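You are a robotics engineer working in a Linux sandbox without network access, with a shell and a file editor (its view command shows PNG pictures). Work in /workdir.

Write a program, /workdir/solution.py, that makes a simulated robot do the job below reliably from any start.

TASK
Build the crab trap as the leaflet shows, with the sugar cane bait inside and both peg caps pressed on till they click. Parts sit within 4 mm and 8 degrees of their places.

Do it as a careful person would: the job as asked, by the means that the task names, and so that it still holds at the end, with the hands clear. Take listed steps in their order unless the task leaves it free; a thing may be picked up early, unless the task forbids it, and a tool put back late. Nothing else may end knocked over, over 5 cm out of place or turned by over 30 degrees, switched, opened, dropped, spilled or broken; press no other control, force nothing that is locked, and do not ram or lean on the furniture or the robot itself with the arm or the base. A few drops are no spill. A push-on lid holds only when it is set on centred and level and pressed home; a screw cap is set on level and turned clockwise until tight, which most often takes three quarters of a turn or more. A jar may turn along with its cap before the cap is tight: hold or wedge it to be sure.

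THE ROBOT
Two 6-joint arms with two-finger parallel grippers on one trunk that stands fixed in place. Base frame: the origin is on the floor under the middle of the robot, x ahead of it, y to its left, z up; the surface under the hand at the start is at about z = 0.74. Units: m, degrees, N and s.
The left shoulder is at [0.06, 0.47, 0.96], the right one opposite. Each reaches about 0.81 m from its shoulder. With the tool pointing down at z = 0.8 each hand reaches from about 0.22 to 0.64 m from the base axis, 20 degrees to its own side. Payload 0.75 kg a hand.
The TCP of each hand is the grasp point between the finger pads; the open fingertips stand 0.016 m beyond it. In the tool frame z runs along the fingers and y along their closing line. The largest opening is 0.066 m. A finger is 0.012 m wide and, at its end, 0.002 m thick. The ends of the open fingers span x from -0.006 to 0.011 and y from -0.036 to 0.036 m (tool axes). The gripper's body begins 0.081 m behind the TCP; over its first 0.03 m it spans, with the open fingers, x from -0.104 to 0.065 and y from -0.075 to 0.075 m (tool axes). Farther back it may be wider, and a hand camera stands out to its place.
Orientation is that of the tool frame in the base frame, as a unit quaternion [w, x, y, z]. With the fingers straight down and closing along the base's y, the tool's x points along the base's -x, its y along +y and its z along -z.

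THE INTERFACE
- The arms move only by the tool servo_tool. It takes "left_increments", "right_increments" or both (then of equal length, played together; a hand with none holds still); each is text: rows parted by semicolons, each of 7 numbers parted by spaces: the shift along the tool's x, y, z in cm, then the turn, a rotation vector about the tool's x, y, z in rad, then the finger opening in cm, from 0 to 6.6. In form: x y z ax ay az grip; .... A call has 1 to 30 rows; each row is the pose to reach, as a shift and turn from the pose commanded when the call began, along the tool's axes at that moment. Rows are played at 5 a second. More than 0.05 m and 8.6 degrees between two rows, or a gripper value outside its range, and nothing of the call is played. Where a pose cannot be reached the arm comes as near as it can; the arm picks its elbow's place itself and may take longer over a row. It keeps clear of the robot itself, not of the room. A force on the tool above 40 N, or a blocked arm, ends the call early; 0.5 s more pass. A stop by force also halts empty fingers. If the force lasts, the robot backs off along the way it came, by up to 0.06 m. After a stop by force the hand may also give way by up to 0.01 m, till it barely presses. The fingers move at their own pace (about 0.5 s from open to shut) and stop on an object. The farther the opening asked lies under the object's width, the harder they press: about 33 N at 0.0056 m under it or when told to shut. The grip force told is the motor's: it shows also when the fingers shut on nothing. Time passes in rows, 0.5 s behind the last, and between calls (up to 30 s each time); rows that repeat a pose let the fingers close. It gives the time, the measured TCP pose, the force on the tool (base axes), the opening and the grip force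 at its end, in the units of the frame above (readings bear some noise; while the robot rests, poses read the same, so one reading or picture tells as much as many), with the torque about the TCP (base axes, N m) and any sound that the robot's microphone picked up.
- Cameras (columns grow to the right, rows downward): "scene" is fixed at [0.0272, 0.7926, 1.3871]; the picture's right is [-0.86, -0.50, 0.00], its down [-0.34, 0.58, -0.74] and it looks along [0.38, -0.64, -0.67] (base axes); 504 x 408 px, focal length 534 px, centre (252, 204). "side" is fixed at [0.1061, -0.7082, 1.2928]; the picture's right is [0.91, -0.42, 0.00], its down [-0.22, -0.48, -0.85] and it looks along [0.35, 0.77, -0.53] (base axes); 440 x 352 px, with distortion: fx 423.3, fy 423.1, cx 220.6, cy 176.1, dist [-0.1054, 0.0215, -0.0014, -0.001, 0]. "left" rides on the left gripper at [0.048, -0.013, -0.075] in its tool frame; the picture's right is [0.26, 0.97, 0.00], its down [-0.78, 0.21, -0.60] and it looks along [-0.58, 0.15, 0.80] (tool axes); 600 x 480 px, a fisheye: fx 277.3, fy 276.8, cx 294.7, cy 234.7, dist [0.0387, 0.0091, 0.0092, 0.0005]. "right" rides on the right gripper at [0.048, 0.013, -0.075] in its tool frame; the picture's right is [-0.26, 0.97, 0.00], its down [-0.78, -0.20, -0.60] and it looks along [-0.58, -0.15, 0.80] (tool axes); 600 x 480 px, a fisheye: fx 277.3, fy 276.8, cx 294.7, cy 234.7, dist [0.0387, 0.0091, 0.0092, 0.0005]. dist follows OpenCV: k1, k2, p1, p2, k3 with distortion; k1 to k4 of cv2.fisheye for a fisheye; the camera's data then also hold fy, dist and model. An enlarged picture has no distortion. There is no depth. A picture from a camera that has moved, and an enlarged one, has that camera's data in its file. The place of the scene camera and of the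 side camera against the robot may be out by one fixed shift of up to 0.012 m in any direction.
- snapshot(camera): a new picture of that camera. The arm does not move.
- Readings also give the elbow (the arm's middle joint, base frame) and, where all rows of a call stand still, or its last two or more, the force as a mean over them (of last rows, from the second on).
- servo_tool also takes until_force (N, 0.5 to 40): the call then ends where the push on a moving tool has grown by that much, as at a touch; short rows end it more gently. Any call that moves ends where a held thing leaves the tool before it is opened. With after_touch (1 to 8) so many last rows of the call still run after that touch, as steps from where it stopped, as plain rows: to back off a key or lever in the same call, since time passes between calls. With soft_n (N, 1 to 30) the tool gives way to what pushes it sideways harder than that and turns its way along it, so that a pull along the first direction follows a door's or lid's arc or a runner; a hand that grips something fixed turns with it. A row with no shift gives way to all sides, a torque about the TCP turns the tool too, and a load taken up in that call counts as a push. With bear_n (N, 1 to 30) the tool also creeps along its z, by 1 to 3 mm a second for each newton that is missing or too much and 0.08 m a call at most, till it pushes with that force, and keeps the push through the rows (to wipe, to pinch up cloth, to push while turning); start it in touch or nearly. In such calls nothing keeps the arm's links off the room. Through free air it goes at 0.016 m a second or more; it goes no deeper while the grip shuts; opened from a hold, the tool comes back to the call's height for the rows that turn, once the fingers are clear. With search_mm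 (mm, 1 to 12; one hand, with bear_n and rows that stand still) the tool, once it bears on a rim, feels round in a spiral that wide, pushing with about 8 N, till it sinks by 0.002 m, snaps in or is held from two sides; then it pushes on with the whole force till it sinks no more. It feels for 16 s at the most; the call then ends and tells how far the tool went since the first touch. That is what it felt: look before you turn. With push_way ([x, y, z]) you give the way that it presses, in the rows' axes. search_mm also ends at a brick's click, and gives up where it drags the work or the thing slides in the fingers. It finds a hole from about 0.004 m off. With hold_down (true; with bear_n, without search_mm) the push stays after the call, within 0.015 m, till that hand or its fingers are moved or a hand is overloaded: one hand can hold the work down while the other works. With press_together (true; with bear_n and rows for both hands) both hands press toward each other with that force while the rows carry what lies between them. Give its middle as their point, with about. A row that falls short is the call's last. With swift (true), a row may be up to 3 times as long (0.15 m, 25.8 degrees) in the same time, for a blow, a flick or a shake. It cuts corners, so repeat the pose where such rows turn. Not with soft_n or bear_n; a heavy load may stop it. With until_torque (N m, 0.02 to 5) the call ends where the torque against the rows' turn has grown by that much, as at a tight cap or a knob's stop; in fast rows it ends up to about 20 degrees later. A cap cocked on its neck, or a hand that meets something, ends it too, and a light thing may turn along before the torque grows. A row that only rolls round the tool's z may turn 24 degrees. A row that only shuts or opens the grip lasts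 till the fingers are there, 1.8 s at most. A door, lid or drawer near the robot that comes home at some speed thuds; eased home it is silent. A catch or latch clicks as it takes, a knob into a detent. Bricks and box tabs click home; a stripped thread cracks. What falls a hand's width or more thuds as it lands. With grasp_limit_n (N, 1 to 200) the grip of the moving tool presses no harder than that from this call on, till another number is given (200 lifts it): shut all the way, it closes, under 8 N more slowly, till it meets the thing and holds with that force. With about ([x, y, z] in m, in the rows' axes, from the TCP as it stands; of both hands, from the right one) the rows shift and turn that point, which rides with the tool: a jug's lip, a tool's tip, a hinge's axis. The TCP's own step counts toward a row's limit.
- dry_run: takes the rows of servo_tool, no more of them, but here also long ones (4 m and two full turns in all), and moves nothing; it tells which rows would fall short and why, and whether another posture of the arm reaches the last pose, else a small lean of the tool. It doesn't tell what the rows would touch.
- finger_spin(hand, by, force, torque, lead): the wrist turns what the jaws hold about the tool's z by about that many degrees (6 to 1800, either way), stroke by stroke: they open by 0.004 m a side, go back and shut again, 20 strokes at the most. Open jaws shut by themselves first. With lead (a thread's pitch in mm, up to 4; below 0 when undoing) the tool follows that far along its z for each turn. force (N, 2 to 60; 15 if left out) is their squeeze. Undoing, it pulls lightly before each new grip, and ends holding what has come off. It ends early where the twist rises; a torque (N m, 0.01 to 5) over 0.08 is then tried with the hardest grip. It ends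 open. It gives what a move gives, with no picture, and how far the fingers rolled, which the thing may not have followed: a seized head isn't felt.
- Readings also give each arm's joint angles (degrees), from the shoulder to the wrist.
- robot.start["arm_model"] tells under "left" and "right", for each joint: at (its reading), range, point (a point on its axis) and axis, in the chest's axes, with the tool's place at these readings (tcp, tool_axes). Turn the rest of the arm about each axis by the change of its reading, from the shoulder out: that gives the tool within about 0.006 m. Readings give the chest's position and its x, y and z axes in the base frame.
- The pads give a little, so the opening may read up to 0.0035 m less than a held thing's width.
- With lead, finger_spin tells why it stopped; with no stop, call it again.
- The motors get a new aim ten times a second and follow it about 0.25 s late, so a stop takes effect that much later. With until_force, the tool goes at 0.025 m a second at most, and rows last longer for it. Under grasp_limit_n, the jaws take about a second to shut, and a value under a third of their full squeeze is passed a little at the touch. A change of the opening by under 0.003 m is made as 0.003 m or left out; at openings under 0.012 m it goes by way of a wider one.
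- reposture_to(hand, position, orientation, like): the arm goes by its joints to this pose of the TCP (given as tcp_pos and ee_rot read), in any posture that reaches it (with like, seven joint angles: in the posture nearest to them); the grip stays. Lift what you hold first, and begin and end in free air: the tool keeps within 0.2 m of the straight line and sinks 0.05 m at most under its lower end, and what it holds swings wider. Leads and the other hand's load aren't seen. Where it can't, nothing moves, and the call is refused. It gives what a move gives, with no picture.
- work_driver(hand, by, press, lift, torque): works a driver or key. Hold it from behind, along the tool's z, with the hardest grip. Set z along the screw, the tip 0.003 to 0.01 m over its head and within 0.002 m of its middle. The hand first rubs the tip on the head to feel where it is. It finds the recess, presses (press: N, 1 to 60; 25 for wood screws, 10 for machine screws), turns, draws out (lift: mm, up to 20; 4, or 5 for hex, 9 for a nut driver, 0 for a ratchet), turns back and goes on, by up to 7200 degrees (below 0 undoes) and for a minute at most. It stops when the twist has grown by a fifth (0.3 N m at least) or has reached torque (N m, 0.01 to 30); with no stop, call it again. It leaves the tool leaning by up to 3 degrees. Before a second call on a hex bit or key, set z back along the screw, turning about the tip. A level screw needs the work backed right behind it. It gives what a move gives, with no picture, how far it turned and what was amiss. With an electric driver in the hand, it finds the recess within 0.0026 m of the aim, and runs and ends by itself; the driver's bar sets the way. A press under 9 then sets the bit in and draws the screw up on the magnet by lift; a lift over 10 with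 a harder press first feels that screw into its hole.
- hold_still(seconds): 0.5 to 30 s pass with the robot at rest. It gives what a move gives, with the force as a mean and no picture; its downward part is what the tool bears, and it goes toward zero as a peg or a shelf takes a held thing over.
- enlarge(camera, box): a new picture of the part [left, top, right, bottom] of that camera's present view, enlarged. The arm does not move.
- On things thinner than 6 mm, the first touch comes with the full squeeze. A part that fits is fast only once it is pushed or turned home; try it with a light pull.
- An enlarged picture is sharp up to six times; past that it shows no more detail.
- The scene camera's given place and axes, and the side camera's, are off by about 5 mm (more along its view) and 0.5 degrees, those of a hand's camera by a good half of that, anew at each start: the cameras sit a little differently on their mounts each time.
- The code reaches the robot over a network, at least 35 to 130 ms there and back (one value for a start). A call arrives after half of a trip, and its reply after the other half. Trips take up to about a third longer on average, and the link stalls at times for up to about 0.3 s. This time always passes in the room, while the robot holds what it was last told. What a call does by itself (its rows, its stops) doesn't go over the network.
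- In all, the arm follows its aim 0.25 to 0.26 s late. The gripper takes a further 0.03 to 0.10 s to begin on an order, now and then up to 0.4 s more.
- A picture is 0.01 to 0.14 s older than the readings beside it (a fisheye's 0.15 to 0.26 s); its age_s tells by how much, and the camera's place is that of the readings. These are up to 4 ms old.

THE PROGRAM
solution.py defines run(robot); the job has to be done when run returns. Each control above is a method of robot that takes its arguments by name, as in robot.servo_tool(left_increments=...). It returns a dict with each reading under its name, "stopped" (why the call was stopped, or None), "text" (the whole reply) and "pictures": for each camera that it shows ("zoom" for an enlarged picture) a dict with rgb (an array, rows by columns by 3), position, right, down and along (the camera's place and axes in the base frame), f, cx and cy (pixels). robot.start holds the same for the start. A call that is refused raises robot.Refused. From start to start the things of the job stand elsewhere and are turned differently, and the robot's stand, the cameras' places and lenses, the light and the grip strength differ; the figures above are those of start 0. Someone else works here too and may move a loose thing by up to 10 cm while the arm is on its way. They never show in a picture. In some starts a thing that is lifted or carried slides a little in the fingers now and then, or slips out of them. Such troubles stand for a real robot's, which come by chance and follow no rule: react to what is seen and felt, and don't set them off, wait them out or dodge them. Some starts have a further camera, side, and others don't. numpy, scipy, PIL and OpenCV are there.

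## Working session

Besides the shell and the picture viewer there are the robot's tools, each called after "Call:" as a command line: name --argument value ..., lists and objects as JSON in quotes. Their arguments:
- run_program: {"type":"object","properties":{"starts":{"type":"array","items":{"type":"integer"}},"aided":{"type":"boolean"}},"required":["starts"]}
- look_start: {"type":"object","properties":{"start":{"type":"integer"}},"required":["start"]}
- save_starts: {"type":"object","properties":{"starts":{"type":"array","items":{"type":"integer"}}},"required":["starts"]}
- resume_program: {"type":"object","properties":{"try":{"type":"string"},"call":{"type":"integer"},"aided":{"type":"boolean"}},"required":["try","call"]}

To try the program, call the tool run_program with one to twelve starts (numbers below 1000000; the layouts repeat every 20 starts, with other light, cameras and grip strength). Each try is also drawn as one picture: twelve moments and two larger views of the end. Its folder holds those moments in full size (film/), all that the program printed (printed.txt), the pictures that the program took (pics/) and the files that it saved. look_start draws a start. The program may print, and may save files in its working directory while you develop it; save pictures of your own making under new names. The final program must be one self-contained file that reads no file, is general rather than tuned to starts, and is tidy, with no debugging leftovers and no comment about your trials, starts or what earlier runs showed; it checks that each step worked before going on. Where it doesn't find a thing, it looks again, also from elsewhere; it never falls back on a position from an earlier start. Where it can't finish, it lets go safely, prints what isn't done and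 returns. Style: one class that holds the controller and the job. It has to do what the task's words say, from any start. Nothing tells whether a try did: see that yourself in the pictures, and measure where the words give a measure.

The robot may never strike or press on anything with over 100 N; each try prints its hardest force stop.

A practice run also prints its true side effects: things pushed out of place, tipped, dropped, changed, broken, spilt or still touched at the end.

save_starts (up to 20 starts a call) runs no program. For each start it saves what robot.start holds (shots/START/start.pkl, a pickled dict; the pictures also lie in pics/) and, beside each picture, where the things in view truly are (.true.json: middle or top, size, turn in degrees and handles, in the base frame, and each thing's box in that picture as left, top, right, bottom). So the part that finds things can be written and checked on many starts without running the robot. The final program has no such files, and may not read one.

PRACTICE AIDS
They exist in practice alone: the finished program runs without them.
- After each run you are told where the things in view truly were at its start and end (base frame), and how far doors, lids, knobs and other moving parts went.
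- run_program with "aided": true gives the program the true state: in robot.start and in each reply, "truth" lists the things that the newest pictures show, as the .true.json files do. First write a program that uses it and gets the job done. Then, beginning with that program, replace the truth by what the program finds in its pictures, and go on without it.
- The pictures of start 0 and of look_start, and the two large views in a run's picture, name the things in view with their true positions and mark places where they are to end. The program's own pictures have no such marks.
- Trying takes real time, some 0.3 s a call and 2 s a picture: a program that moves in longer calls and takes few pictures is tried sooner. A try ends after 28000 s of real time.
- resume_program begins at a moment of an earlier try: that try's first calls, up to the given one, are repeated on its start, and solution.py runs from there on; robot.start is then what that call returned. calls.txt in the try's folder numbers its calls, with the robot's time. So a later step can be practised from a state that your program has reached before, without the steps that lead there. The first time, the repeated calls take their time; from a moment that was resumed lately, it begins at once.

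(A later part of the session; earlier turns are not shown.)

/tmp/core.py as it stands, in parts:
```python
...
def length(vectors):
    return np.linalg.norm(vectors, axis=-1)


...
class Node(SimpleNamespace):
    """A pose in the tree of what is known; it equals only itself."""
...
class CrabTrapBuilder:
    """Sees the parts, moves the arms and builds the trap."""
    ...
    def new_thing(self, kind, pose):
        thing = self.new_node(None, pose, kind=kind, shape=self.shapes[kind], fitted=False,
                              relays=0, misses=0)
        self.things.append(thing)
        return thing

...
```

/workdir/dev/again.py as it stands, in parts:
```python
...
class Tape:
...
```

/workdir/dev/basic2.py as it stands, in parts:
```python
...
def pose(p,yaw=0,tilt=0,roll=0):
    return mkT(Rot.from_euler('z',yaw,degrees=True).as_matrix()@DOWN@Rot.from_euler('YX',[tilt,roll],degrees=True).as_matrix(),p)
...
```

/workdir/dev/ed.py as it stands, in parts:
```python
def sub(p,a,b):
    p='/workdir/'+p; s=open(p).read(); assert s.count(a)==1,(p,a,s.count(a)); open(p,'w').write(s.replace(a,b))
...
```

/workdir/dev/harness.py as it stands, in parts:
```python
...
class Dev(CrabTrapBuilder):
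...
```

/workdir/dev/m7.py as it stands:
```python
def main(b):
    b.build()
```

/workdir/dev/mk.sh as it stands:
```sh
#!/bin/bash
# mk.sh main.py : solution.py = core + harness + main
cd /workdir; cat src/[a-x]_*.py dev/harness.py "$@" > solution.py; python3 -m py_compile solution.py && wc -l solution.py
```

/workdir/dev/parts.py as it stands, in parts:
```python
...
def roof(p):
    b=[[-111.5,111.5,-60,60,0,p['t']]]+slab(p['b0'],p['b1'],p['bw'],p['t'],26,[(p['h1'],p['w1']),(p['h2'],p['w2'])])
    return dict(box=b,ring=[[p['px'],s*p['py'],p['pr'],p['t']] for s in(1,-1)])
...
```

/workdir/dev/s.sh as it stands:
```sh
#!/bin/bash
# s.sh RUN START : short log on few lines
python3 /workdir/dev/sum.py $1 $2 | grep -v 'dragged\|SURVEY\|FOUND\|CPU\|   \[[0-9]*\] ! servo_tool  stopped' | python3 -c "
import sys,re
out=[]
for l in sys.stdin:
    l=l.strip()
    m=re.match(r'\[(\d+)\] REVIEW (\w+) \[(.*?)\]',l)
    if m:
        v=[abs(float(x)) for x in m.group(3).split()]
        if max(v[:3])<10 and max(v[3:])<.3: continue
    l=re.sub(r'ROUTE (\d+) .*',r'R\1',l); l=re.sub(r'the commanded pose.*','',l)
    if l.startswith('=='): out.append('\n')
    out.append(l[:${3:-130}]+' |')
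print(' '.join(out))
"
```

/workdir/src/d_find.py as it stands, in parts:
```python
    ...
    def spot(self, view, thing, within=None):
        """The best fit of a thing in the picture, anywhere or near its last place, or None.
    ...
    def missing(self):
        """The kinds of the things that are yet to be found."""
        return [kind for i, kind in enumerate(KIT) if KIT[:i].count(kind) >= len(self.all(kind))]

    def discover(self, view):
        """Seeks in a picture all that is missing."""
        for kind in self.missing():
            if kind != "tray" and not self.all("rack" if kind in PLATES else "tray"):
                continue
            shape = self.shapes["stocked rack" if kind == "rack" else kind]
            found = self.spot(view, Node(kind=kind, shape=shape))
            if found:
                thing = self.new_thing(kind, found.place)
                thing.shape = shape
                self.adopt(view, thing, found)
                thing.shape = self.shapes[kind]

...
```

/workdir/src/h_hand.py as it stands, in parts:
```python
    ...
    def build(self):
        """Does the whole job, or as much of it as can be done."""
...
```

```bash
cd /workdir; python3 - <<'EOF'
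import sys; sys.path.insert(0,'dev')
from ed import sub
sub('src/d_find.py','''    def discover(self, view):
        """Seeks in a picture all that is missing."""
''','''    def rather_rack(self, view, roof):
        """Whether a fit of the roof is rather the rack, which looks like it from above."""
        rack = self.spot(view, Node(kind="rack", shape=self.shapes["stocked rack"]))
        return rack and rack.merit > roof.merit - 0.1 and length(rack.place - roof.place)[:2].max() < 70

    def discover(self, view):
        """Seeks in a picture all that is missing."""
'''.replace('''        return rack and rack.merit > roof.merit - 0.1 and length(rack.place - roof.place)[:2].max() < 70
''','''        return (rack and length((rack.place - roof.place)[:2, 3]) < 70
                and rack.merit > roof.merit - 0.1)
'''))
sub('src/d_find.py','''            if found:
                thing = self.new_thing(kind, found.place)
''','''            if found and not (kind == "roof" and self.rather_rack(view, found)):
                thing = self.new_thing(kind, found.place)
''')
EOF
cat > dev/m11.py <<'EOF'
def main(b):
    hole=Dev.shows_hole
    Dev.shows_hole=lambda s,view,thing: abs(thing.pose[2,2])>.5 and hole(s,view,thing)
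    b.build()
EOF
cat > /tmp/t175.py <<'EOF'
import sys; sys.path.insert(0,'/workdir/dev')
from again import *
for run in ('034_start175','034_start141','034_start148'):
    b=CrabTrapBuilder(Tape(run))
    b.note=lambda tag,*a: print(b.robot.n,b.missing()) if tag=='survey' else None
    try: b.build()
    except End as e: print('end',e)
EOF
python3 /tmp/t175.py; cat src/h_hand.py
```

```text
5 ['tray', 'frame', 'roof', 'rack', 'board', 'board', 'door', 'grille', 'lever', 'stick', 'rest', 'bait', 'cap', 'cap']
7 ['roof', 'rack', 'board', 'board', 'door', 'grille', 'rest', 'bait', 'cap', 'cap']
10 ['roof', 'rest', 'bait', 'cap', 'cap']
12 ['roof', 'rest', 'bait', 'cap', 'cap']
end diverged at 14
5 ['rack', 'board', 'board', 'door', 'grille', 'cap']
7 []
10 []
end 
5 ['board', 'door', 'grille', 'cap']
7 ['door', 'grille', 'cap']
10 ['cap']
13 ['cap']
15 ['cap']
end 


    # ---- Handling ----

    def confirm(self, arm, thing, afresh=False):
        """Looks, and makes sure that a thing stands about as it was thought to."""
        before, view = thing.pose, self.view(arm)
        if not self.study(view, [thing], [thing] * afresh)[0]:
            raise self.setback(arm, f"the {thing.kind} is not where it was", thing)
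        if thing.kind in ROUND and self.shows_hole(view, thing):
            thing.pose = thing.pose @ thing.shape.reversed
        change = difference(thing.pose, before)
        if length(change[:3]) > 22 or length(change[3:]) > 0.3:
            raise Trouble(f"the {thing.kind} stands otherwise than it seemed")

    def close_on(self, arm, thing, grip, width, gently=False):
        """Brings the open fingers round a thing and shuts them on it."""
        arm.span, pose = width, self.where(thing) @ grip
        self.make_way(arm)
        self.travel(arm, shift(z=self.headroom(arm, pose, 55)) @ pose, width + APPROACH)
        self.doubt(thing, (2, 2, 0, 0, 0, 1))
        if self.racked(thing):
            self.covariance[thing.slot, thing.slot] += self.slack(thing) / 9
        self.confirm(arm, thing, afresh=thing.kind not in PLATES)
        self.glide(arm, self.where(thing) @ grip, 10)
        self.confirm(arm, thing)
        self.settle(arm, self.where(thing) @ grip)
        self.grip(arm, 0, 4, grasp_limit_n=8 if gently else 200)
        if not -3.5 < arm.width - width < (9 if gently else 3.5):
            raise self.setback(arm, f"the fingers did not shut on the {thing.kind}", thing)

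    @staticmethod
    def holds(arm):
        return arm.held is not None and arm.width > arm.span - 4

    def headroom(self, arm, pose, wanted):
        """How far, up to the wanted height, the tool can rise straight from a pose."""
        lifts = np.linspace(wanted, min(wanted, 10), 10)
        q = joint_angles(arm.hand, np.array([shift(z=lift) @ pose for lift in lifts]))
        return lifts[np.argmax(np.r_[q[:-1, 2] > 22, True])]

    def withdraw(self, arm, height):
        """Lifts the tool straight up."""
        pose = self.where(arm.tool)
        self.glide(arm, shift(z=self.headroom(arm, pose, height)) @ pose, 10, rest=2)

    def take(self, way):
        """Picks a part up. The pads centre it and square it up; the rest stays as it was seen.

        A hand that leans grips gently until the part is free, so as not to wedge it.
        """
        arm, thing, leans = way.arm, way.thing, not np.allclose(way.grip, way.hold)
        self.close_on(arm, thing, way.grip, way.width, gently=leans)
        found = inverse(way.grip) @ inverse(self.where(thing)) @ self.where(arm.tool)
        twist = difference(inverse(shift(*-PAD) @ found @ shift(*PAD)), shift())
        self.note("took", twist)
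        pose = twisted(shift(*PAD), twist * (1, 0, 1, 0, 1, 0)) @ shift(*-PAD) @ inverse(way.hold)
        arm.held, thing.home = thing, thing.pose
        self.attach(thing, arm.tool, pose, (0.7, 0.15, 0.7, 0.4, 0.5, 0.3), PAD)
        self.withdraw(arm, 36)
        if leans:
            self.grip(arm, 3.1, grasp_limit_n=200)

    def relax(self, arm):
        """Takes the load off the tool."""
        arm.slide = np.zeros(6)
        self.follow(arm, [arm.q + arm.offsets])

    def let_go(self, arm):
        self.grip(arm, arm.span + 12)
        arm.held = None

    # ---- Fitting ----

    def target(self, way, gate):
        """The axes of a way's base, shifted by as much as the gate's host is off its own seat."""
        point, pose = way.seat[:3, 3] + (gate.x, 0, gate.rim), self.where(way.base)
        for host in self.all(gate.host):
            pose = pose @ shift(*(apply(host.pose @ inverse(host.seat), point) - point)[:2])
        return pose

    def offset(self, way, gate):
        """How far the part's point that meets a gate is from its seat, in the base's axes."""
        point = way.seat[:3, 3] + (gate.x, 0, 0)
        placed = inverse(self.target(way, gate)) @ self.where(way.thing)
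        return apply(placed @ inverse(way.seat), point) - point

    def aim(self, way, gate, height):
        """The tool's pose that holds the part on its way in, at this height above its seat."""
        detour = DETOURS.get(way.thing.kind) if way.base in self.all("frame") else None
        aside = np.interp(height, *detour) if detour else 0.0
        return self.target(way, gate) @ shift(aside, 0, height) @ way.seat @ inverse(way.thing.pose)

    def swayed(self, way, gate, height, sway):
        """That pose with the part swung aside at the gate, by the wrist alone."""
        tool = self.aim(way, gate, height)
        base = self.target(way, gate) @ shift(*way.seat[:3, 3] + (0, 0, height))
        wrist = apply(tool, (0, 0, -WRIST_TO_TCP))
        lever, sway = apply(base, (gate.x, 0, 0)) - wrist, base[:3, :2] @ sway
        axis = unit(apply(base, (gate.pivot, 0, 0)) - wrist if gate.pivot
                    else np.cross(lever, sway))
        angle = sway @ sway / (np.cross(axis, lever) @ sway + 1e-9)
        return twisted(shift(*wrist), np.r_[0, 0, 0, axis * angle]) @ shift(*-wrist) @ tool

    def rub(self, way, gate):
        """Lowers the part through a gate, lightly and from side to side, until the hand sinks."""
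        height = min(self.offset(way, gate)[2], gate.rim + 3)
        for sway in gate.sways:
            now = self.offset(way, gate)[2]
            if now < gate.rim - 5:
                return
            height = max(height - 1.3, now - 3.5)
            self.follow(way.arm, [self.angles(way.arm, self.swayed(way, gate, height, sway))])
            self.note("rub", way, gate, height - gate.rim, sway)

    def call_helper(self, way):
        """Brings the idle hand's camera to where it sees the held part's gates from the side."""
        arm, helper = way.arm, self.other(way.arm)
        point = np.mean([way.seat[:3, 3] + (gate.x, 0, gate.rim) for gate in way.gates], axis=0)
        point = apply(self.where(way.base), point)
        x, y, _ = point - SHOULDERS[helper.hand]
        limbs = (self.limbs(arm, arm.q + arm.offsets)
                 + self.limbs(arm, self.angles(arm, self.aim(way, way.gates[-1], 0))))
        for _, pose in self.vantage([helper], point, 280, 45, np.degrees(np.arctan2(y, x)), limbs):
            with contextlib.suppress(Trouble):
                self.travel(helper, pose, 66)
                way.eyes = [helper, arm]

    def observe(self, way, *sought):
        """Looks with each camera that is on a way; a thing is seen if one of them sees it."""
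        found = zip(*[self.look(arm, *sought) for arm in way.eyes])
        return [True if True in seen else seen[-1] for seen in found]

    def watch(self, way, touched):
        """Looks at the held part and at what it goes into, which a touch may have shifted."""
        arm, thing, share = way.arm, way.thing, 1.0 if touched else 0.2
        hosts = [host for gate in way.gates for host in self.all(gate.host)]
        frames = [frame for frame in self.all("frame") if frame is way.base]
        if not self.holds(arm):
            raise Trouble(f"the {thing.kind} slipped out of the fingers")
        self.doubt(thing, share * np.array((0.3, 0.05, 0.3, 0.1, 2, 0.1)), pivot=PAD)
        for frame in frames:
            self.doubt(frame, share * np.array((1, 1, 0, 0, 0, 0.5)))
        for host in hosts:
            self.doubt(host, share * np.full(6, 0.3))
        held, *others = self.observe(way, thing, *frames, *hosts)
        if held is False:
            self.doubt(thing, (8, 0.3, 8, 1, 15, 1), pivot=PAD)
            held, *others = self.observe(way, thing, *frames, *hosts)
        self.note("off", way)
        if frames and others[0] is False and way.tries < 2:
            raise Trouble("the frame is not where it was", way.base)

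    def passed(self, way, gate):
        x, y, z = self.offset(way, gate)
        return gate is OPEN_GATE or z < gate.rim - 3 and max(abs(x), abs(y)) < 5

    def lower(self, way, gate, height, pace):
        """Lowers the part along its way in."""
        heights = np.linspace(self.offset(way, gate)[2], height, 12)[1:]
        poses = np.array([self.where(way.arm.tool)] + [self.aim(way, gate, h) for h in heights])
        self.follow(way.arm, self.paced(way.arm, self.angles(way.arm, poses), pace))

    def thread(self, way):
        """Leads the held part through its gates, with a look before and after each."""
        arm, gates, felt, way.eyes = way.arm, way.gates, None, [way.arm]
        above = self.aim(way, gates[0], gates[0].rim)
        self.travel(arm, shift(z=self.headroom(arm, above, 22)) @ above)
        if way.base:
            self.call_helper(way)
        for _ in range(5 + 4 * len(gates)):
            self.watch(way, felt is not None)
            gate = next((gate for gate in gates if not self.passed(way, gate)), None)
            if gate is None:
                return
            aside, gap = length(self.offset(way, gate)[:2]), self.offset(way, gate)[2] - gate.rim
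            ready = gap < 14 and aside < (12 if gap > 2 else 3)
            felt = gate if ready and felt is not gate else None
            if felt and gap > 2:
                self.lower(way, gate, gate.rim + 4, 2)
                self.settle(arm, self.aim(way, gate, gate.rim + 4), 0.8, tries=3)
            if felt:
                self.rub(way, gate)
                continue
            if gap < 6:
                self.withdraw(arm, 7 - gap)
            if aside > 15:
                self.travel(arm, self.aim(way, gate, gate.rim + 12))
            else:
                self.lower(way, gate, gate.rim + 9, 4)
        raise self.setback(arm, f"the {way.thing.kind} does not go in")

    def sink(self, way):
        """Lowers a threaded part until it is seated or goes no farther."""
        gate, before = way.gates[-1], np.inf
        while 0.8 < (now := self.offset(way, gate)[2]) < before - 1:
            self.lower(way, gate, now - 30 if now > 36 else -1.5, 5)
            before = now

    def centre(self, way):
        """Shifts a seated part to the middle of its play."""
        for _ in range(3):
            if length(self.offset(way, MIDDLE)[:2]) < 0.9:
                return
            goal = self.aim(way, MIDDLE, 0.3)
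            self.follow(way.arm, [self.angles(way.arm, goal)])
            self.settle(way.arm, goal, 0.5, tries=2)
            self.watch(way, True)
        self.note("centre", self.offset(way, MIDDLE))

    def press(self, way):
        """Presses a cap ever harder, toward the inside of the frame's foot; tells if it clicked."""
        arm = way.arm
        q, point = arm.q + arm.offsets, self.where(way.thing)[:3, 3]
        push = unit(apply(way.base.pose, way.seat[:3, 3] * (0.9, 0.8, 0)) - point)
        bend = np.degrees(push @ jacobian(arm.hand, q, point)[:3] / 1000 / JOINT_STIFFNESS)
        arm.slide = np.clip(10 * bend, -1, 1)
        for force in range(6, 43, 6):
            stopped = self.send(arm, [self.commanded(arm, q + force * bend)] * 2)
            self.note("press", way, force, force * bend, arm.q + arm.offsets - q)
            if self.clicked() or stopped:
                break
        self.send(arm, [self.commanded(arm, q)] * 2)
        return self.clicked()

    def clicked(self):
        """Whether a cap has been heard to click, and not to pop off again."""
        return max(self.heard.rfind("snap"), self.heard.rfind("click")) > self.heard.rfind("pop")

    @staticmethod
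    def snaps(way):
        return way.thing.kind == "cap" and way.base is not None

    def seat(self, way):
        """Brings the held part home, and makes sure that it is there."""
        gate, self.heard = way.gates[-1], ""
        self.thread(way)
        for attempt in range(3):
            if attempt:
                stuck = self.offset(way, gate)[2] - 1
                self.rub(way, SimpleNamespace(**{**vars(gate), "rim": stuck}))
            self.sink(way)
            if self.snaps(way) and self.press(way):
                return
            self.watch(way, True)
            if not self.snaps(way) and all(self.offset(way, gate)[2] < 3.5 for gate in way.gates):
                return
        raise self.setback(way.arm, f"the {way.thing.kind} does not go home")

    def release(self, way):
        """Lets a seated part go and lifts the hand clear. A cap is not eased off before that."""
        arm, thing = way.arm, way.thing
        pose = self.where(way.base) @ way.seat
        pose[:2, 3] = self.where(thing)[:2, 3]
        if not self.snaps(way):
            self.relax(arm)
        self.let_go(arm)
        if way.base in self.all("frame"):
            thing.fitted, thing.seat = True, way.seat
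            self.attach(thing, way.base, way.seat, (0.7, 0.7, 0.3, 0.3, 0.3, 0.5))
            self.doubt(way.base, (1, 1, 0, 0, 0, 0.5))
        else:
            self.attach(thing, None, pose, (3, 3, 0.05, 0.02, 0.02, 3))
        self.withdraw(arm, 60)

    def carry(self, way):
        """Takes a part and seats it. Where that fails it tries anew, while the grip is good."""
        arm, thing = way.arm, way.thing
        self.take(way)
        for way.tries in range(3):
            try:
                self.seat(way)
                if way.base and thing.kind in CENTRED:
                    self.centre(way)
                return self.release(way)
            except Trouble as trouble:
                self.note("trouble", trouble)
                if not self.holds(arm):
                    raise
                self.lift_out(way)
                if way.tries == 2 or length(difference(thing.pose @ way.hold, shift())[3:]) > 0.25:
                    raise
                if trouble.lost:
                    self.seek(trouble.lost)
                self.make_way(arm)

    def lift_out(self, way):
        """Draws the held part back through its gates, if it has come that far."""
        x, y, z = self.offset(way, way.gates[0])
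        if np.hypot(x, y) < 40:
            self.withdraw(way.arm, max(10, way.gates[0].rim + 15 - z))

    def set_aside(self, thing, **aims):
        """Puts a part on a free spot of the bench."""
        way = self.way_aside(thing, **aims)
        thing.relays += 1
        if way is None:
            raise Trouble(f"there is no free spot for the {thing.kind}")
        self.note("aside", thing.kind, way.arm.hand, way.seat[:2, 3], way.cost)
        self.carry(way)
        self.confirm(way.arm, thing, afresh=True)

    def put_back(self, arm):
        """Returns the part in a hand to where it was taken from."""
        thing = arm.held
        gate = HOME_GATES.get(thing.kind, OPEN_GATE)
        base = None if gate is OPEN_GATE else self.stand(thing)
        way = SimpleNamespace(arm=arm, thing=thing, base=base, gates=[gate], tries=0,
                              seat=inverse(self.where(base)) @ thing.home)
        self.make_way(arm)
        try:
            self.seat(way)
        except Trouble:
            if not self.holds(arm) or length(self.offset(way, gate)) > gate.rim + 12:
                raise
        self.release(way)

    # ---- The job ----

    def prepare(self, steps):
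        """Gives a way to fit the next part, once the frame and the part stand right for it."""
        for thing in self.loose(steps[0]):
            if thing.misses > 2:
                self.seek(thing)
        way = self.best_way(steps[0])
        if way is None or way.cost > 20 or len(steps) == len(STEPS) - 1 and not self.slid:
            self.slid = True
            self.slide_frame(steps)
            way = self.best_way(steps[0])
        while way and way.relay:
            self.set_aside(way.thing, wanted=([way.arm], way.grip))
            way = self.best_way(steps[0])
        if way is None:
            raise Trouble(f"the {steps[0]} is out of reach", self.loose(steps[0])[0])
        return way

    def fit_part(self, way):
        """Fits a part, and checks that it has stayed in its seat."""
        thing = way.thing
        self.note("way", way)
        self.carry(way)
        seen = self.observe(way, way.base, thing)[1]
        self.note("placed", way, seen)
        if not (seen and self.in_seat(thing)):
            seen = self.inspect(thing) or seen
        if seen is False or not self.in_seat(thing) or self.snaps(way) and not self.clicked():
            thing.fitted = False
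            self.attach(thing, None, self.where(thing), (2, 2, 2, 2, 2, 2))
            raise Trouble(f"the {thing.kind} has not stayed in its seat", None if seen else thing)

    @staticmethod
    def in_seat(part):
        """Whether a fitted part is thought to be at its place, with no end of it raised."""
        middle = part.shape.middle
        points = middle + np.outer((0, -0.5, 0.5), part.shape.size * (1, 0, 0))
        errors = apply(part.pose, points) - apply(part.seat, points)
        return length(errors[0]) < 4 and errors[:, 2].max() < 5

    def inspect(self, part):
        """Looks at a fitted part from several sides, until it shows in its seat; tells if seen."""
        seen = False
        for tilt, spin in ((35, 45), (35, -45), (10, 0)):
            for view in self.lookout(apply(self.where(part), part.shape.middle), 260, tilt, spin):
                self.doubt(part, (0.7, 0.7, 0.7, 0.5, 0.5, 0.5))
                seen = self.study(view, [part.parent, part])[1] or seen
            if seen and self.in_seat(part):
                break
        return seen

    def free_hands(self):
        """Puts back what the hands hold and lifts them clear; gives a part that has fallen."""
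        fallen = None
        for arm in self.arms:
            if self.holds(arm):
                self.put_back(arm)
                continue
            if arm.held:
                fallen, arm.held = arm.held, None
                below = level(self.where(fallen), TABLE)
                self.attach(fallen, None, below, (9, 9, 0.05, 0.02, 0.02, 9))
            if self.where(arm.tool)[2, 3] < TABLE + 200:
                self.grip(arm, max(arm.opening, arm.width + 12))
                self.withdraw(arm, 45)
        return fallen

    def steps_left(self):
        fitted = [thing.kind for thing in self.things if thing.fitted]
        return [kind for i, kind in enumerate(STEPS) if STEPS[:i].count(kind) >= fitted.count(kind)]

    def do_step(self):
        """Does the next step, trying anew after each trouble."""
        steps, lost = self.steps_left(), None
        for attempt in range(8):
            try:
                if attempt:
                    lost = self.free_hands() or lost
                if lost:
                    self.seek(lost)
                lost = None
                if steps == self.steps_left():
                    self.fit_part(self.prepare(steps))
                return
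            except Trouble as trouble:
                self.note("trouble", trouble)
                lost = trouble.lost or lost
                if attempt == 7:
                    raise

    def check_trap(self):
        """Looks at the finished trap from two sides; gives the parts that have left their seats."""
        frame, *parts = self.trap()
        for part in parts:
            self.doubt(part, (0.5, 0.5, 0.5, 0.3, 0.3, 0.3))
        for spin in (50, -50):
            for view in self.lookout(apply(frame.pose, (0, 0, 100)), 330, 40, spin):
                self.study(view, [frame, *parts])
        self.note("final", parts)
        return [part.kind for part in parts if not self.in_seat(part)]

    def build(self):
        """Does the whole job, or as much of it as can be done."""
        try:
            for arm in self.arms:
                self.calibrate_mount(self.view(arm, self.robot.start["pictures"][arm.hand]))
            self.survey()
            while self.steps_left():
                self.do_step()
            amiss = self.check_trap()
            print(f"Not in place: {', '.join(amiss)}." if amiss else "The crab trap is built.")
        except (Trouble, self.robot.Refused) as trouble:
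            print(f"Stopped, because {trouble}. Not fitted: {', '.join(self.steps_left())}.")
            with contextlib.suppress(Trouble, self.robot.Refused):
                self.free_hands()
        with contextlib.suppress(Trouble, self.robot.Refused):
            self.make_way(None)
```

```bash
cd /workdir; bash dev/mk.sh dev/m11.py
```

```text
2465 solution.py
```

Call:
run_program --starts '[141]' --aided true

```text
start 141: the program ran to its end; ended at 849 s after 590 calls; force stops 0; side effects: none; picture: runs/035_start141/film.png
truly, at the start (base frame, m): trap frame middle [0.362, 0.044, 0.806], turned 122.0 degrees; sugar cane bait middle [0.284, 0.323, 0.752], turned 96.0 degrees; side board middle [0.388, -0.235, 0.785], turned -90.0 degrees; side board middle [0.45, -0.235, 0.785], turned -90.0 degrees; wire grille middle [0.512, -0.177, 0.785], turned 0.0 degrees; trap roof middle [0.49, 0.323, 0.753], turned -90.0 degrees; drop door middle [0.512, -0.293, 0.818], turned 0.0 degrees; lever rest middle [0.353, 0.368, 0.779], turned -178.0 degrees; trap lever middle [0.393, 0.318, 0.764], turned -92.0 degrees; trigger stick middle [0.33, 0.277, 0.807], turned -90.0 degrees; peg cap middle [0.39, 0.483, 0.75], turned 46.0 degrees; peg cap middle [0.271, 0.211, 0.75], turned 172.0 degrees; hummingbird feeder leaflet middle [0.671, -0.167, 0.873], turned 90.0 degrees; crab trap leaflet middle [0.669, 0.257, 0.873], turned -90.0 degrees
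truly, at the end (base frame, m): trap frame middle [0.292, -0.049, 0.806], turned -92.0 degrees; sugar cane bait middle [0.293, 0.013, 0.776], turned -8.0 degrees; side board middle [0.245, -0.048, 0.793], turned -92.0 degrees; side board middle [0.339, -0.051, 0.793], turned 89.0 degrees; wire grille middle [0.294, 0.063, 0.793], turned 88.0 degrees; trap roof middle [0.292, -0.036, 0.844], turned -91.0 degrees; drop door middle [0.289, -0.162, 0.826], turned -91.0 degrees; lever rest middle [0.292, -0.049, 0.868], turned 88.0 degrees; trap lever middle [0.291, -0.081, 0.888], turned -92.0 degrees; trigger stick middle [0.294, 0.013, 0.855], turned 173.0 degrees; peg cap middle [0.248, 0.064, 0.851], turned 51.0 degrees; peg cap middle [0.342, 0.061, 0.851], turned -160.0 degrees; brass thumb nut middle [0.347, 0.55, 0.757], turned -90.0 degrees; brass thumb nut middle [0.4, 0.55, 0.757], turned -90.0 degrees; mainsail middle [0.566, -0.627, 0.851], turned 90.0 degrees; brass thumb nut middle [0.453, 0.55, 0.757], turned -90.0 degrees
```

```bash
cd /workdir; python3 dev/errs.py 035; bash dev/s.sh 035 141 170 | head -70
```

```text
035_start141 
bait 1 mean [ 0.  -1.2  0.5  0. ] sd [0. 0. 0. 0.] max 1.3
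board1 1 mean [0.6 0.2 0.5 0. ] sd [0. 0. 0. 0.] max 0.8
board0 1 mean [ 0.4 -0.2  0.5  0. ] sd [0. 0. 0. 0.] max 0.6
grille 1 mean [ 0.4 -1.9  0.5  0. ] sd [0. 0. 0. 0.] max 2.0
roof 1 mean [ 0.4 -0.5 -0.2  0. ] sd [0. 0. 0. 0.] max 0.6
door 1 mean [0.6 0.9 1.  0. ] sd [0. 0. 0. 0.] max 1.5
rest 1 mean [-0.  -0.  -0.7  0. ] sd [0. 0. 0. 0.] max 0.7
lever 1 mean [ 1.   0.1 -0.5  0. ] sd [0. 0. 0. 0.] max 1.1
stick 1 mean [-0.  -0.2  0.5  0. ] sd [0. 0. 0. 0.] max 0.5
cap1 1 mean [ 1.  -0.7  0.2  0. ] sd [0. 0. 0. 0.] max 1.3
cap0 1 mean [ 0.7 -1.1  0.2  0. ] sd [0. 0. 0. 0.] max 1.3

 == 035_start141 | [13] ASIDE bait left [276.4 529.2] 8.08 | [28] ASIDE bait left [276.3 -89.8] 11.53 | [44] REVIEW bait [0 -0.3 0 0 0 1.6] 0.94 | [44] HOLE 514.8662 514.4318 | 44 bait r1 | [47] HOLE 550.8644 552.4916 | [49] HOLE 546.9102 529.766 | took [0.2 0.4 -0.3 -0.2 0.1 5.8] r7 ok | [76] R19 | [92] R16 | [104] R14 | [118] R10 | 139 board r1 r7 r7 ok | 190 board r2 r7 r7 ok | 240 grille r2 r7 r7 ok | 291 roof l2 r4 {318 trap 89 0.58/1.0/1} {328 trap 84 0.57/1.0/2} | [333] CENTRE [0 -0.4 0.9] | ok | 338 cap l3 | [342] HOLE 150.57993 173.65862 | [344] HOLE 144.26634 162.08083 | took [-0.1 0.1 -0.5 0.1 -0.1 -9.4] r6 p6 snap p12 ok | 373 cap l3 | [376] HOLE 160.75421 174.7514 | [378] HOLE 171.3168 199.80537 | r7 p6 snap p12 ok | 407 door r5 r7 ok | 443 rest l1 r8 ok | 482 lever l2 r7 r4 ok | 521 stick l2 | [524] HOLE 559.5884 552.52234 | [526] HOLE 584.5383 574.5397 | r8 r7 | [578] CENTRE [0 -0.2 1] | ok | [589] FINAL | The crab trap is built. |
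```

```bash
cd /workdir; cat > dev/m11.py <<'EOF'
def main(b):
    hole=Dev.shows_hole; asked=[]
    def wrong(s,view,thing):
        if abs(thing.pose[2,2])>.5: return hole(s,view,thing)
        if thing.relays>1: return hole(s,view,thing)
        asked.append(1); return len(asked)==1
    Dev.shows_hole=wrong
    left=Dev.steps_left
    Dev.steps_left=lambda s: [] if any(t.fitted for t in s.things) else left(s)
    Dev.check_trap=lambda s: []
    b.build()
EOF
bash dev/mk.sh dev/m11.py; grep -n "relays" src/*
```

```text
2472 solution.py
src/c_vision.py:62:                              relays=0, misses=0)
src/f_plan.py:82:        relay = kind in SMALL + ("lever",) and thing.relays < 8
src/h_hand.py:296:        thing.relays += 1
```

Call:
run_program --starts '[141,161]' --aided true

```text
start 141: the program ran to its end; ended at 183 s after 94 calls; force stops 0; side effects: none; picture: runs/036_start141/film.png
truly, at the start (base frame, m): trap frame middle [0.362, 0.044, 0.806], turned 122.0 degrees; sugar cane bait middle [0.284, 0.323, 0.752], turned 96.0 degrees; side board middle [0.388, -0.235, 0.785], turned -90.0 degrees; side board middle [0.45, -0.235, 0.785], turned -90.0 degrees; wire grille middle [0.512, -0.177, 0.785], turned 0.0 degrees; trap roof middle [0.49, 0.323, 0.753], turned -90.0 degrees; drop door middle [0.512, -0.293, 0.818], turned 0.0 degrees; lever rest middle [0.353, 0.368, 0.779], turned -178.0 degrees; trap lever middle [0.393, 0.318, 0.764], turned -92.0 degrees; trigger stick middle [0.33, 0.277, 0.807], turned -90.0 degrees; peg cap middle [0.39, 0.483, 0.75], turned 46.0 degrees; peg cap middle [0.271, 0.211, 0.75], turned 172.0 degrees; hummingbird feeder leaflet middle [0.671, -0.167, 0.873], turned 90.0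 degrees; crab trap leaflet middle [0.669, 0.257, 0.873], turned -90.0 degrees
truly, at the end (base frame, m): trap frame middle [0.362, 0.044, 0.806], turned 122.0 degrees; sugar cane bait middle [0.395, -0.008, 0.776], turned -152.0 degrees; side board middle [0.388, -0.235, 0.785], turned -90.0 degrees; side board middle [0.45, -0.235, 0.785], turned -90.0 degrees; wire grille middle [0.512, -0.177, 0.785], turned 0.0 degrees; trap roof middle [0.49, 0.323, 0.753], turned -90.0 degrees; drop door middle [0.512, -0.293, 0.818], turned 0.0 degrees; lever rest middle [0.353, 0.368, 0.779], turned -178.0 degrees; trap lever middle [0.393, 0.318, 0.764], turned -92.0 degrees; trigger stick middle [0.33, 0.277, 0.807], turned -90.0 degrees; peg cap middle [0.39, 0.483, 0.75], turned 46.0 degrees; peg cap middle [0.271, 0.211, 0.75], turned 172.0 degrees; brass thumb nut middle [0.347, 0.55, 0.757], turned -90.0 degrees; brass thumb nut middle [0.4, 0.55, 0.757], turned -90.0 degrees; mainsail middle [0.566, -0.627, 0.851], turned 90.0 degrees; brass thumb nut middle [0.453, 0.55, 0.757], turned -90.0 degrees

start 161: the program ran to its end; ended at 278 s after 146 calls; force stops 0; side effects: none; picture: runs/036_start161/film.png
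truly, at the start (base frame, m): trap frame middle [0.362, 0.044, 0.806], turned 122.0 degrees; sugar cane bait middle [0.284, 0.323, 0.752], turned 96.0 degrees; side board middle [0.388, -0.235, 0.785], turned -90.0 degrees; side board middle [0.45, -0.235, 0.785], turned -90.0 degrees; wire grille middle [0.512, -0.177, 0.785], turned 0.0 degrees; trap roof middle [0.49, 0.323, 0.753], turned -90.0 degrees; drop door middle [0.512, -0.293, 0.818], turned 0.0 degrees; lever rest middle [0.353, 0.368, 0.779], turned -178.0 degrees; trap lever middle [0.393, 0.318, 0.764], turned -92.0 degrees; trigger stick middle [0.33, 0.277, 0.807], turned -90.0 degrees; peg cap middle [0.39, 0.483, 0.75], turned 46.0 degrees; peg cap middle [0.271, 0.211, 0.75], turned 172.0 degrees; hummingbird feeder leaflet middle [0.671, -0.167, 0.873], turned 90.0 degrees; crab trap leaflet middle [0.669, 0.257, 0.873], turned -90.0 degrees
truly, at the end (base frame, m): trap frame middle [0.362, 0.044, 0.806], turned 122.0 degrees; sugar cane bait middle [0.394, -0.009, 0.776], turned -141.0 degrees; side board middle [0.388, -0.235, 0.785], turned -90.0 degrees; side board middle [0.45, -0.235, 0.785], turned -90.0 degrees; wire grille middle [0.512, -0.177, 0.785], turned 0.0 degrees; trap roof middle [0.49, 0.323, 0.753], turned -90.0 degrees; drop door middle [0.512, -0.293, 0.818], turned 0.0 degrees; lever rest middle [0.353, 0.368, 0.779], turned -178.0 degrees; trap lever middle [0.393, 0.318, 0.764], turned -92.0 degrees; trigger stick middle [0.33, 0.277, 0.807], turned -90.0 degrees; peg cap middle [0.39, 0.483, 0.75], turned 46.0 degrees; peg cap middle [0.271, 0.211, 0.75], turned 172.0 degrees; brass thumb nut middle [0.347, 0.55, 0.757], turned -90.0 degrees; brass thumb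 nut middle [0.4, 0.55, 0.757], turned -90.0 degrees; mainsail middle [0.566, -0.627, 0.851], turned 90.0 degrees; brass thumb nut middle [0.453, 0.55, 0.757], turned -90.0 degrees
```

```bash
cd /workdir; for s in 141 161; do bash dev/s.sh 036 $s 170; done
```

```text
 == 036_start141 | [13] ASIDE bait left [276.2 529.4] 8.22 | [16] TROUBLE the bait stands otherwise than it seemed | [18] ASIDE bait left [262.7 324.8] 6.77 | [22] HOLE 55.65715 161.5784 | [22] TROUBLE the bait stands otherwise than it seemed | [24] ASIDE bait left [262.5 325] 6.93 | [27] HOLE 280.30334 285.48935 | [29] HOLE 314.03857 311.46118 | [39] ASIDE bait left [277.7 -89.9] 10.18 | [57] HOLE 528.68176 531.0627 | 57 bait r1 | [60] REVIEW bait [13.6 -85.5 0 0 0 1.6] 0.99 | [60] TROUBLE the bait stands otherwise than it seemed | 62 bait r1 | [64] HOLE 560.92664 559.6763 | [66] HOLE 536.76355 528.6217 | took [-0.3 -0.2 -0.8 -0.4 0.1 6] r6 ok | The crab trap is built. |

 == 036_start161 | [13] ASIDE bait left [277.6 529.4] 8.07 | [16] TROUBLE the bait stands otherwise than it seemed | [18] ASIDE bait left [262.9 324.7] 6.72 | [32] ASIDE bait left [277.7 -89.5] 10.16 | [50] HOLE 72.11809 350.20868 | [50] TROUBLE the bait stands otherwise than it seemed | [52] ASIDE bait left [277.4 -130.5] 28.95 | [70] ASIDE bait right [278.6 -185.1] 5.71 | [86] ASIDE bait left [278 -180.3] 7.71 | [102] HOLE 526.2697 528.6511 | 102 bait r1 | [105] HOLE 556.79156 557.49036 | [105] TROUBLE the bait stands otherwise than it seemed | 107 bait r1 | [109] REVIEW bait [5.9 -35.5 0 0 0 1.6] 0.89 | [109] HOLE 506.43207 505.48758 | [109] TROUBLE the bait stands otherwise than it seemed | 111 bait r1 | [113] HOLE 581.0027 581.31433 | [115] HOLE 503.02942 510.10242 | r6 ok | The crab trap is built. |
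```

```bash
cd /workdir; bash dev/mk.sh dev/m7.py; rm -rf /tmp/src_037; cp -r src /tmp/src_037
```

```text
2463 solution.py
```

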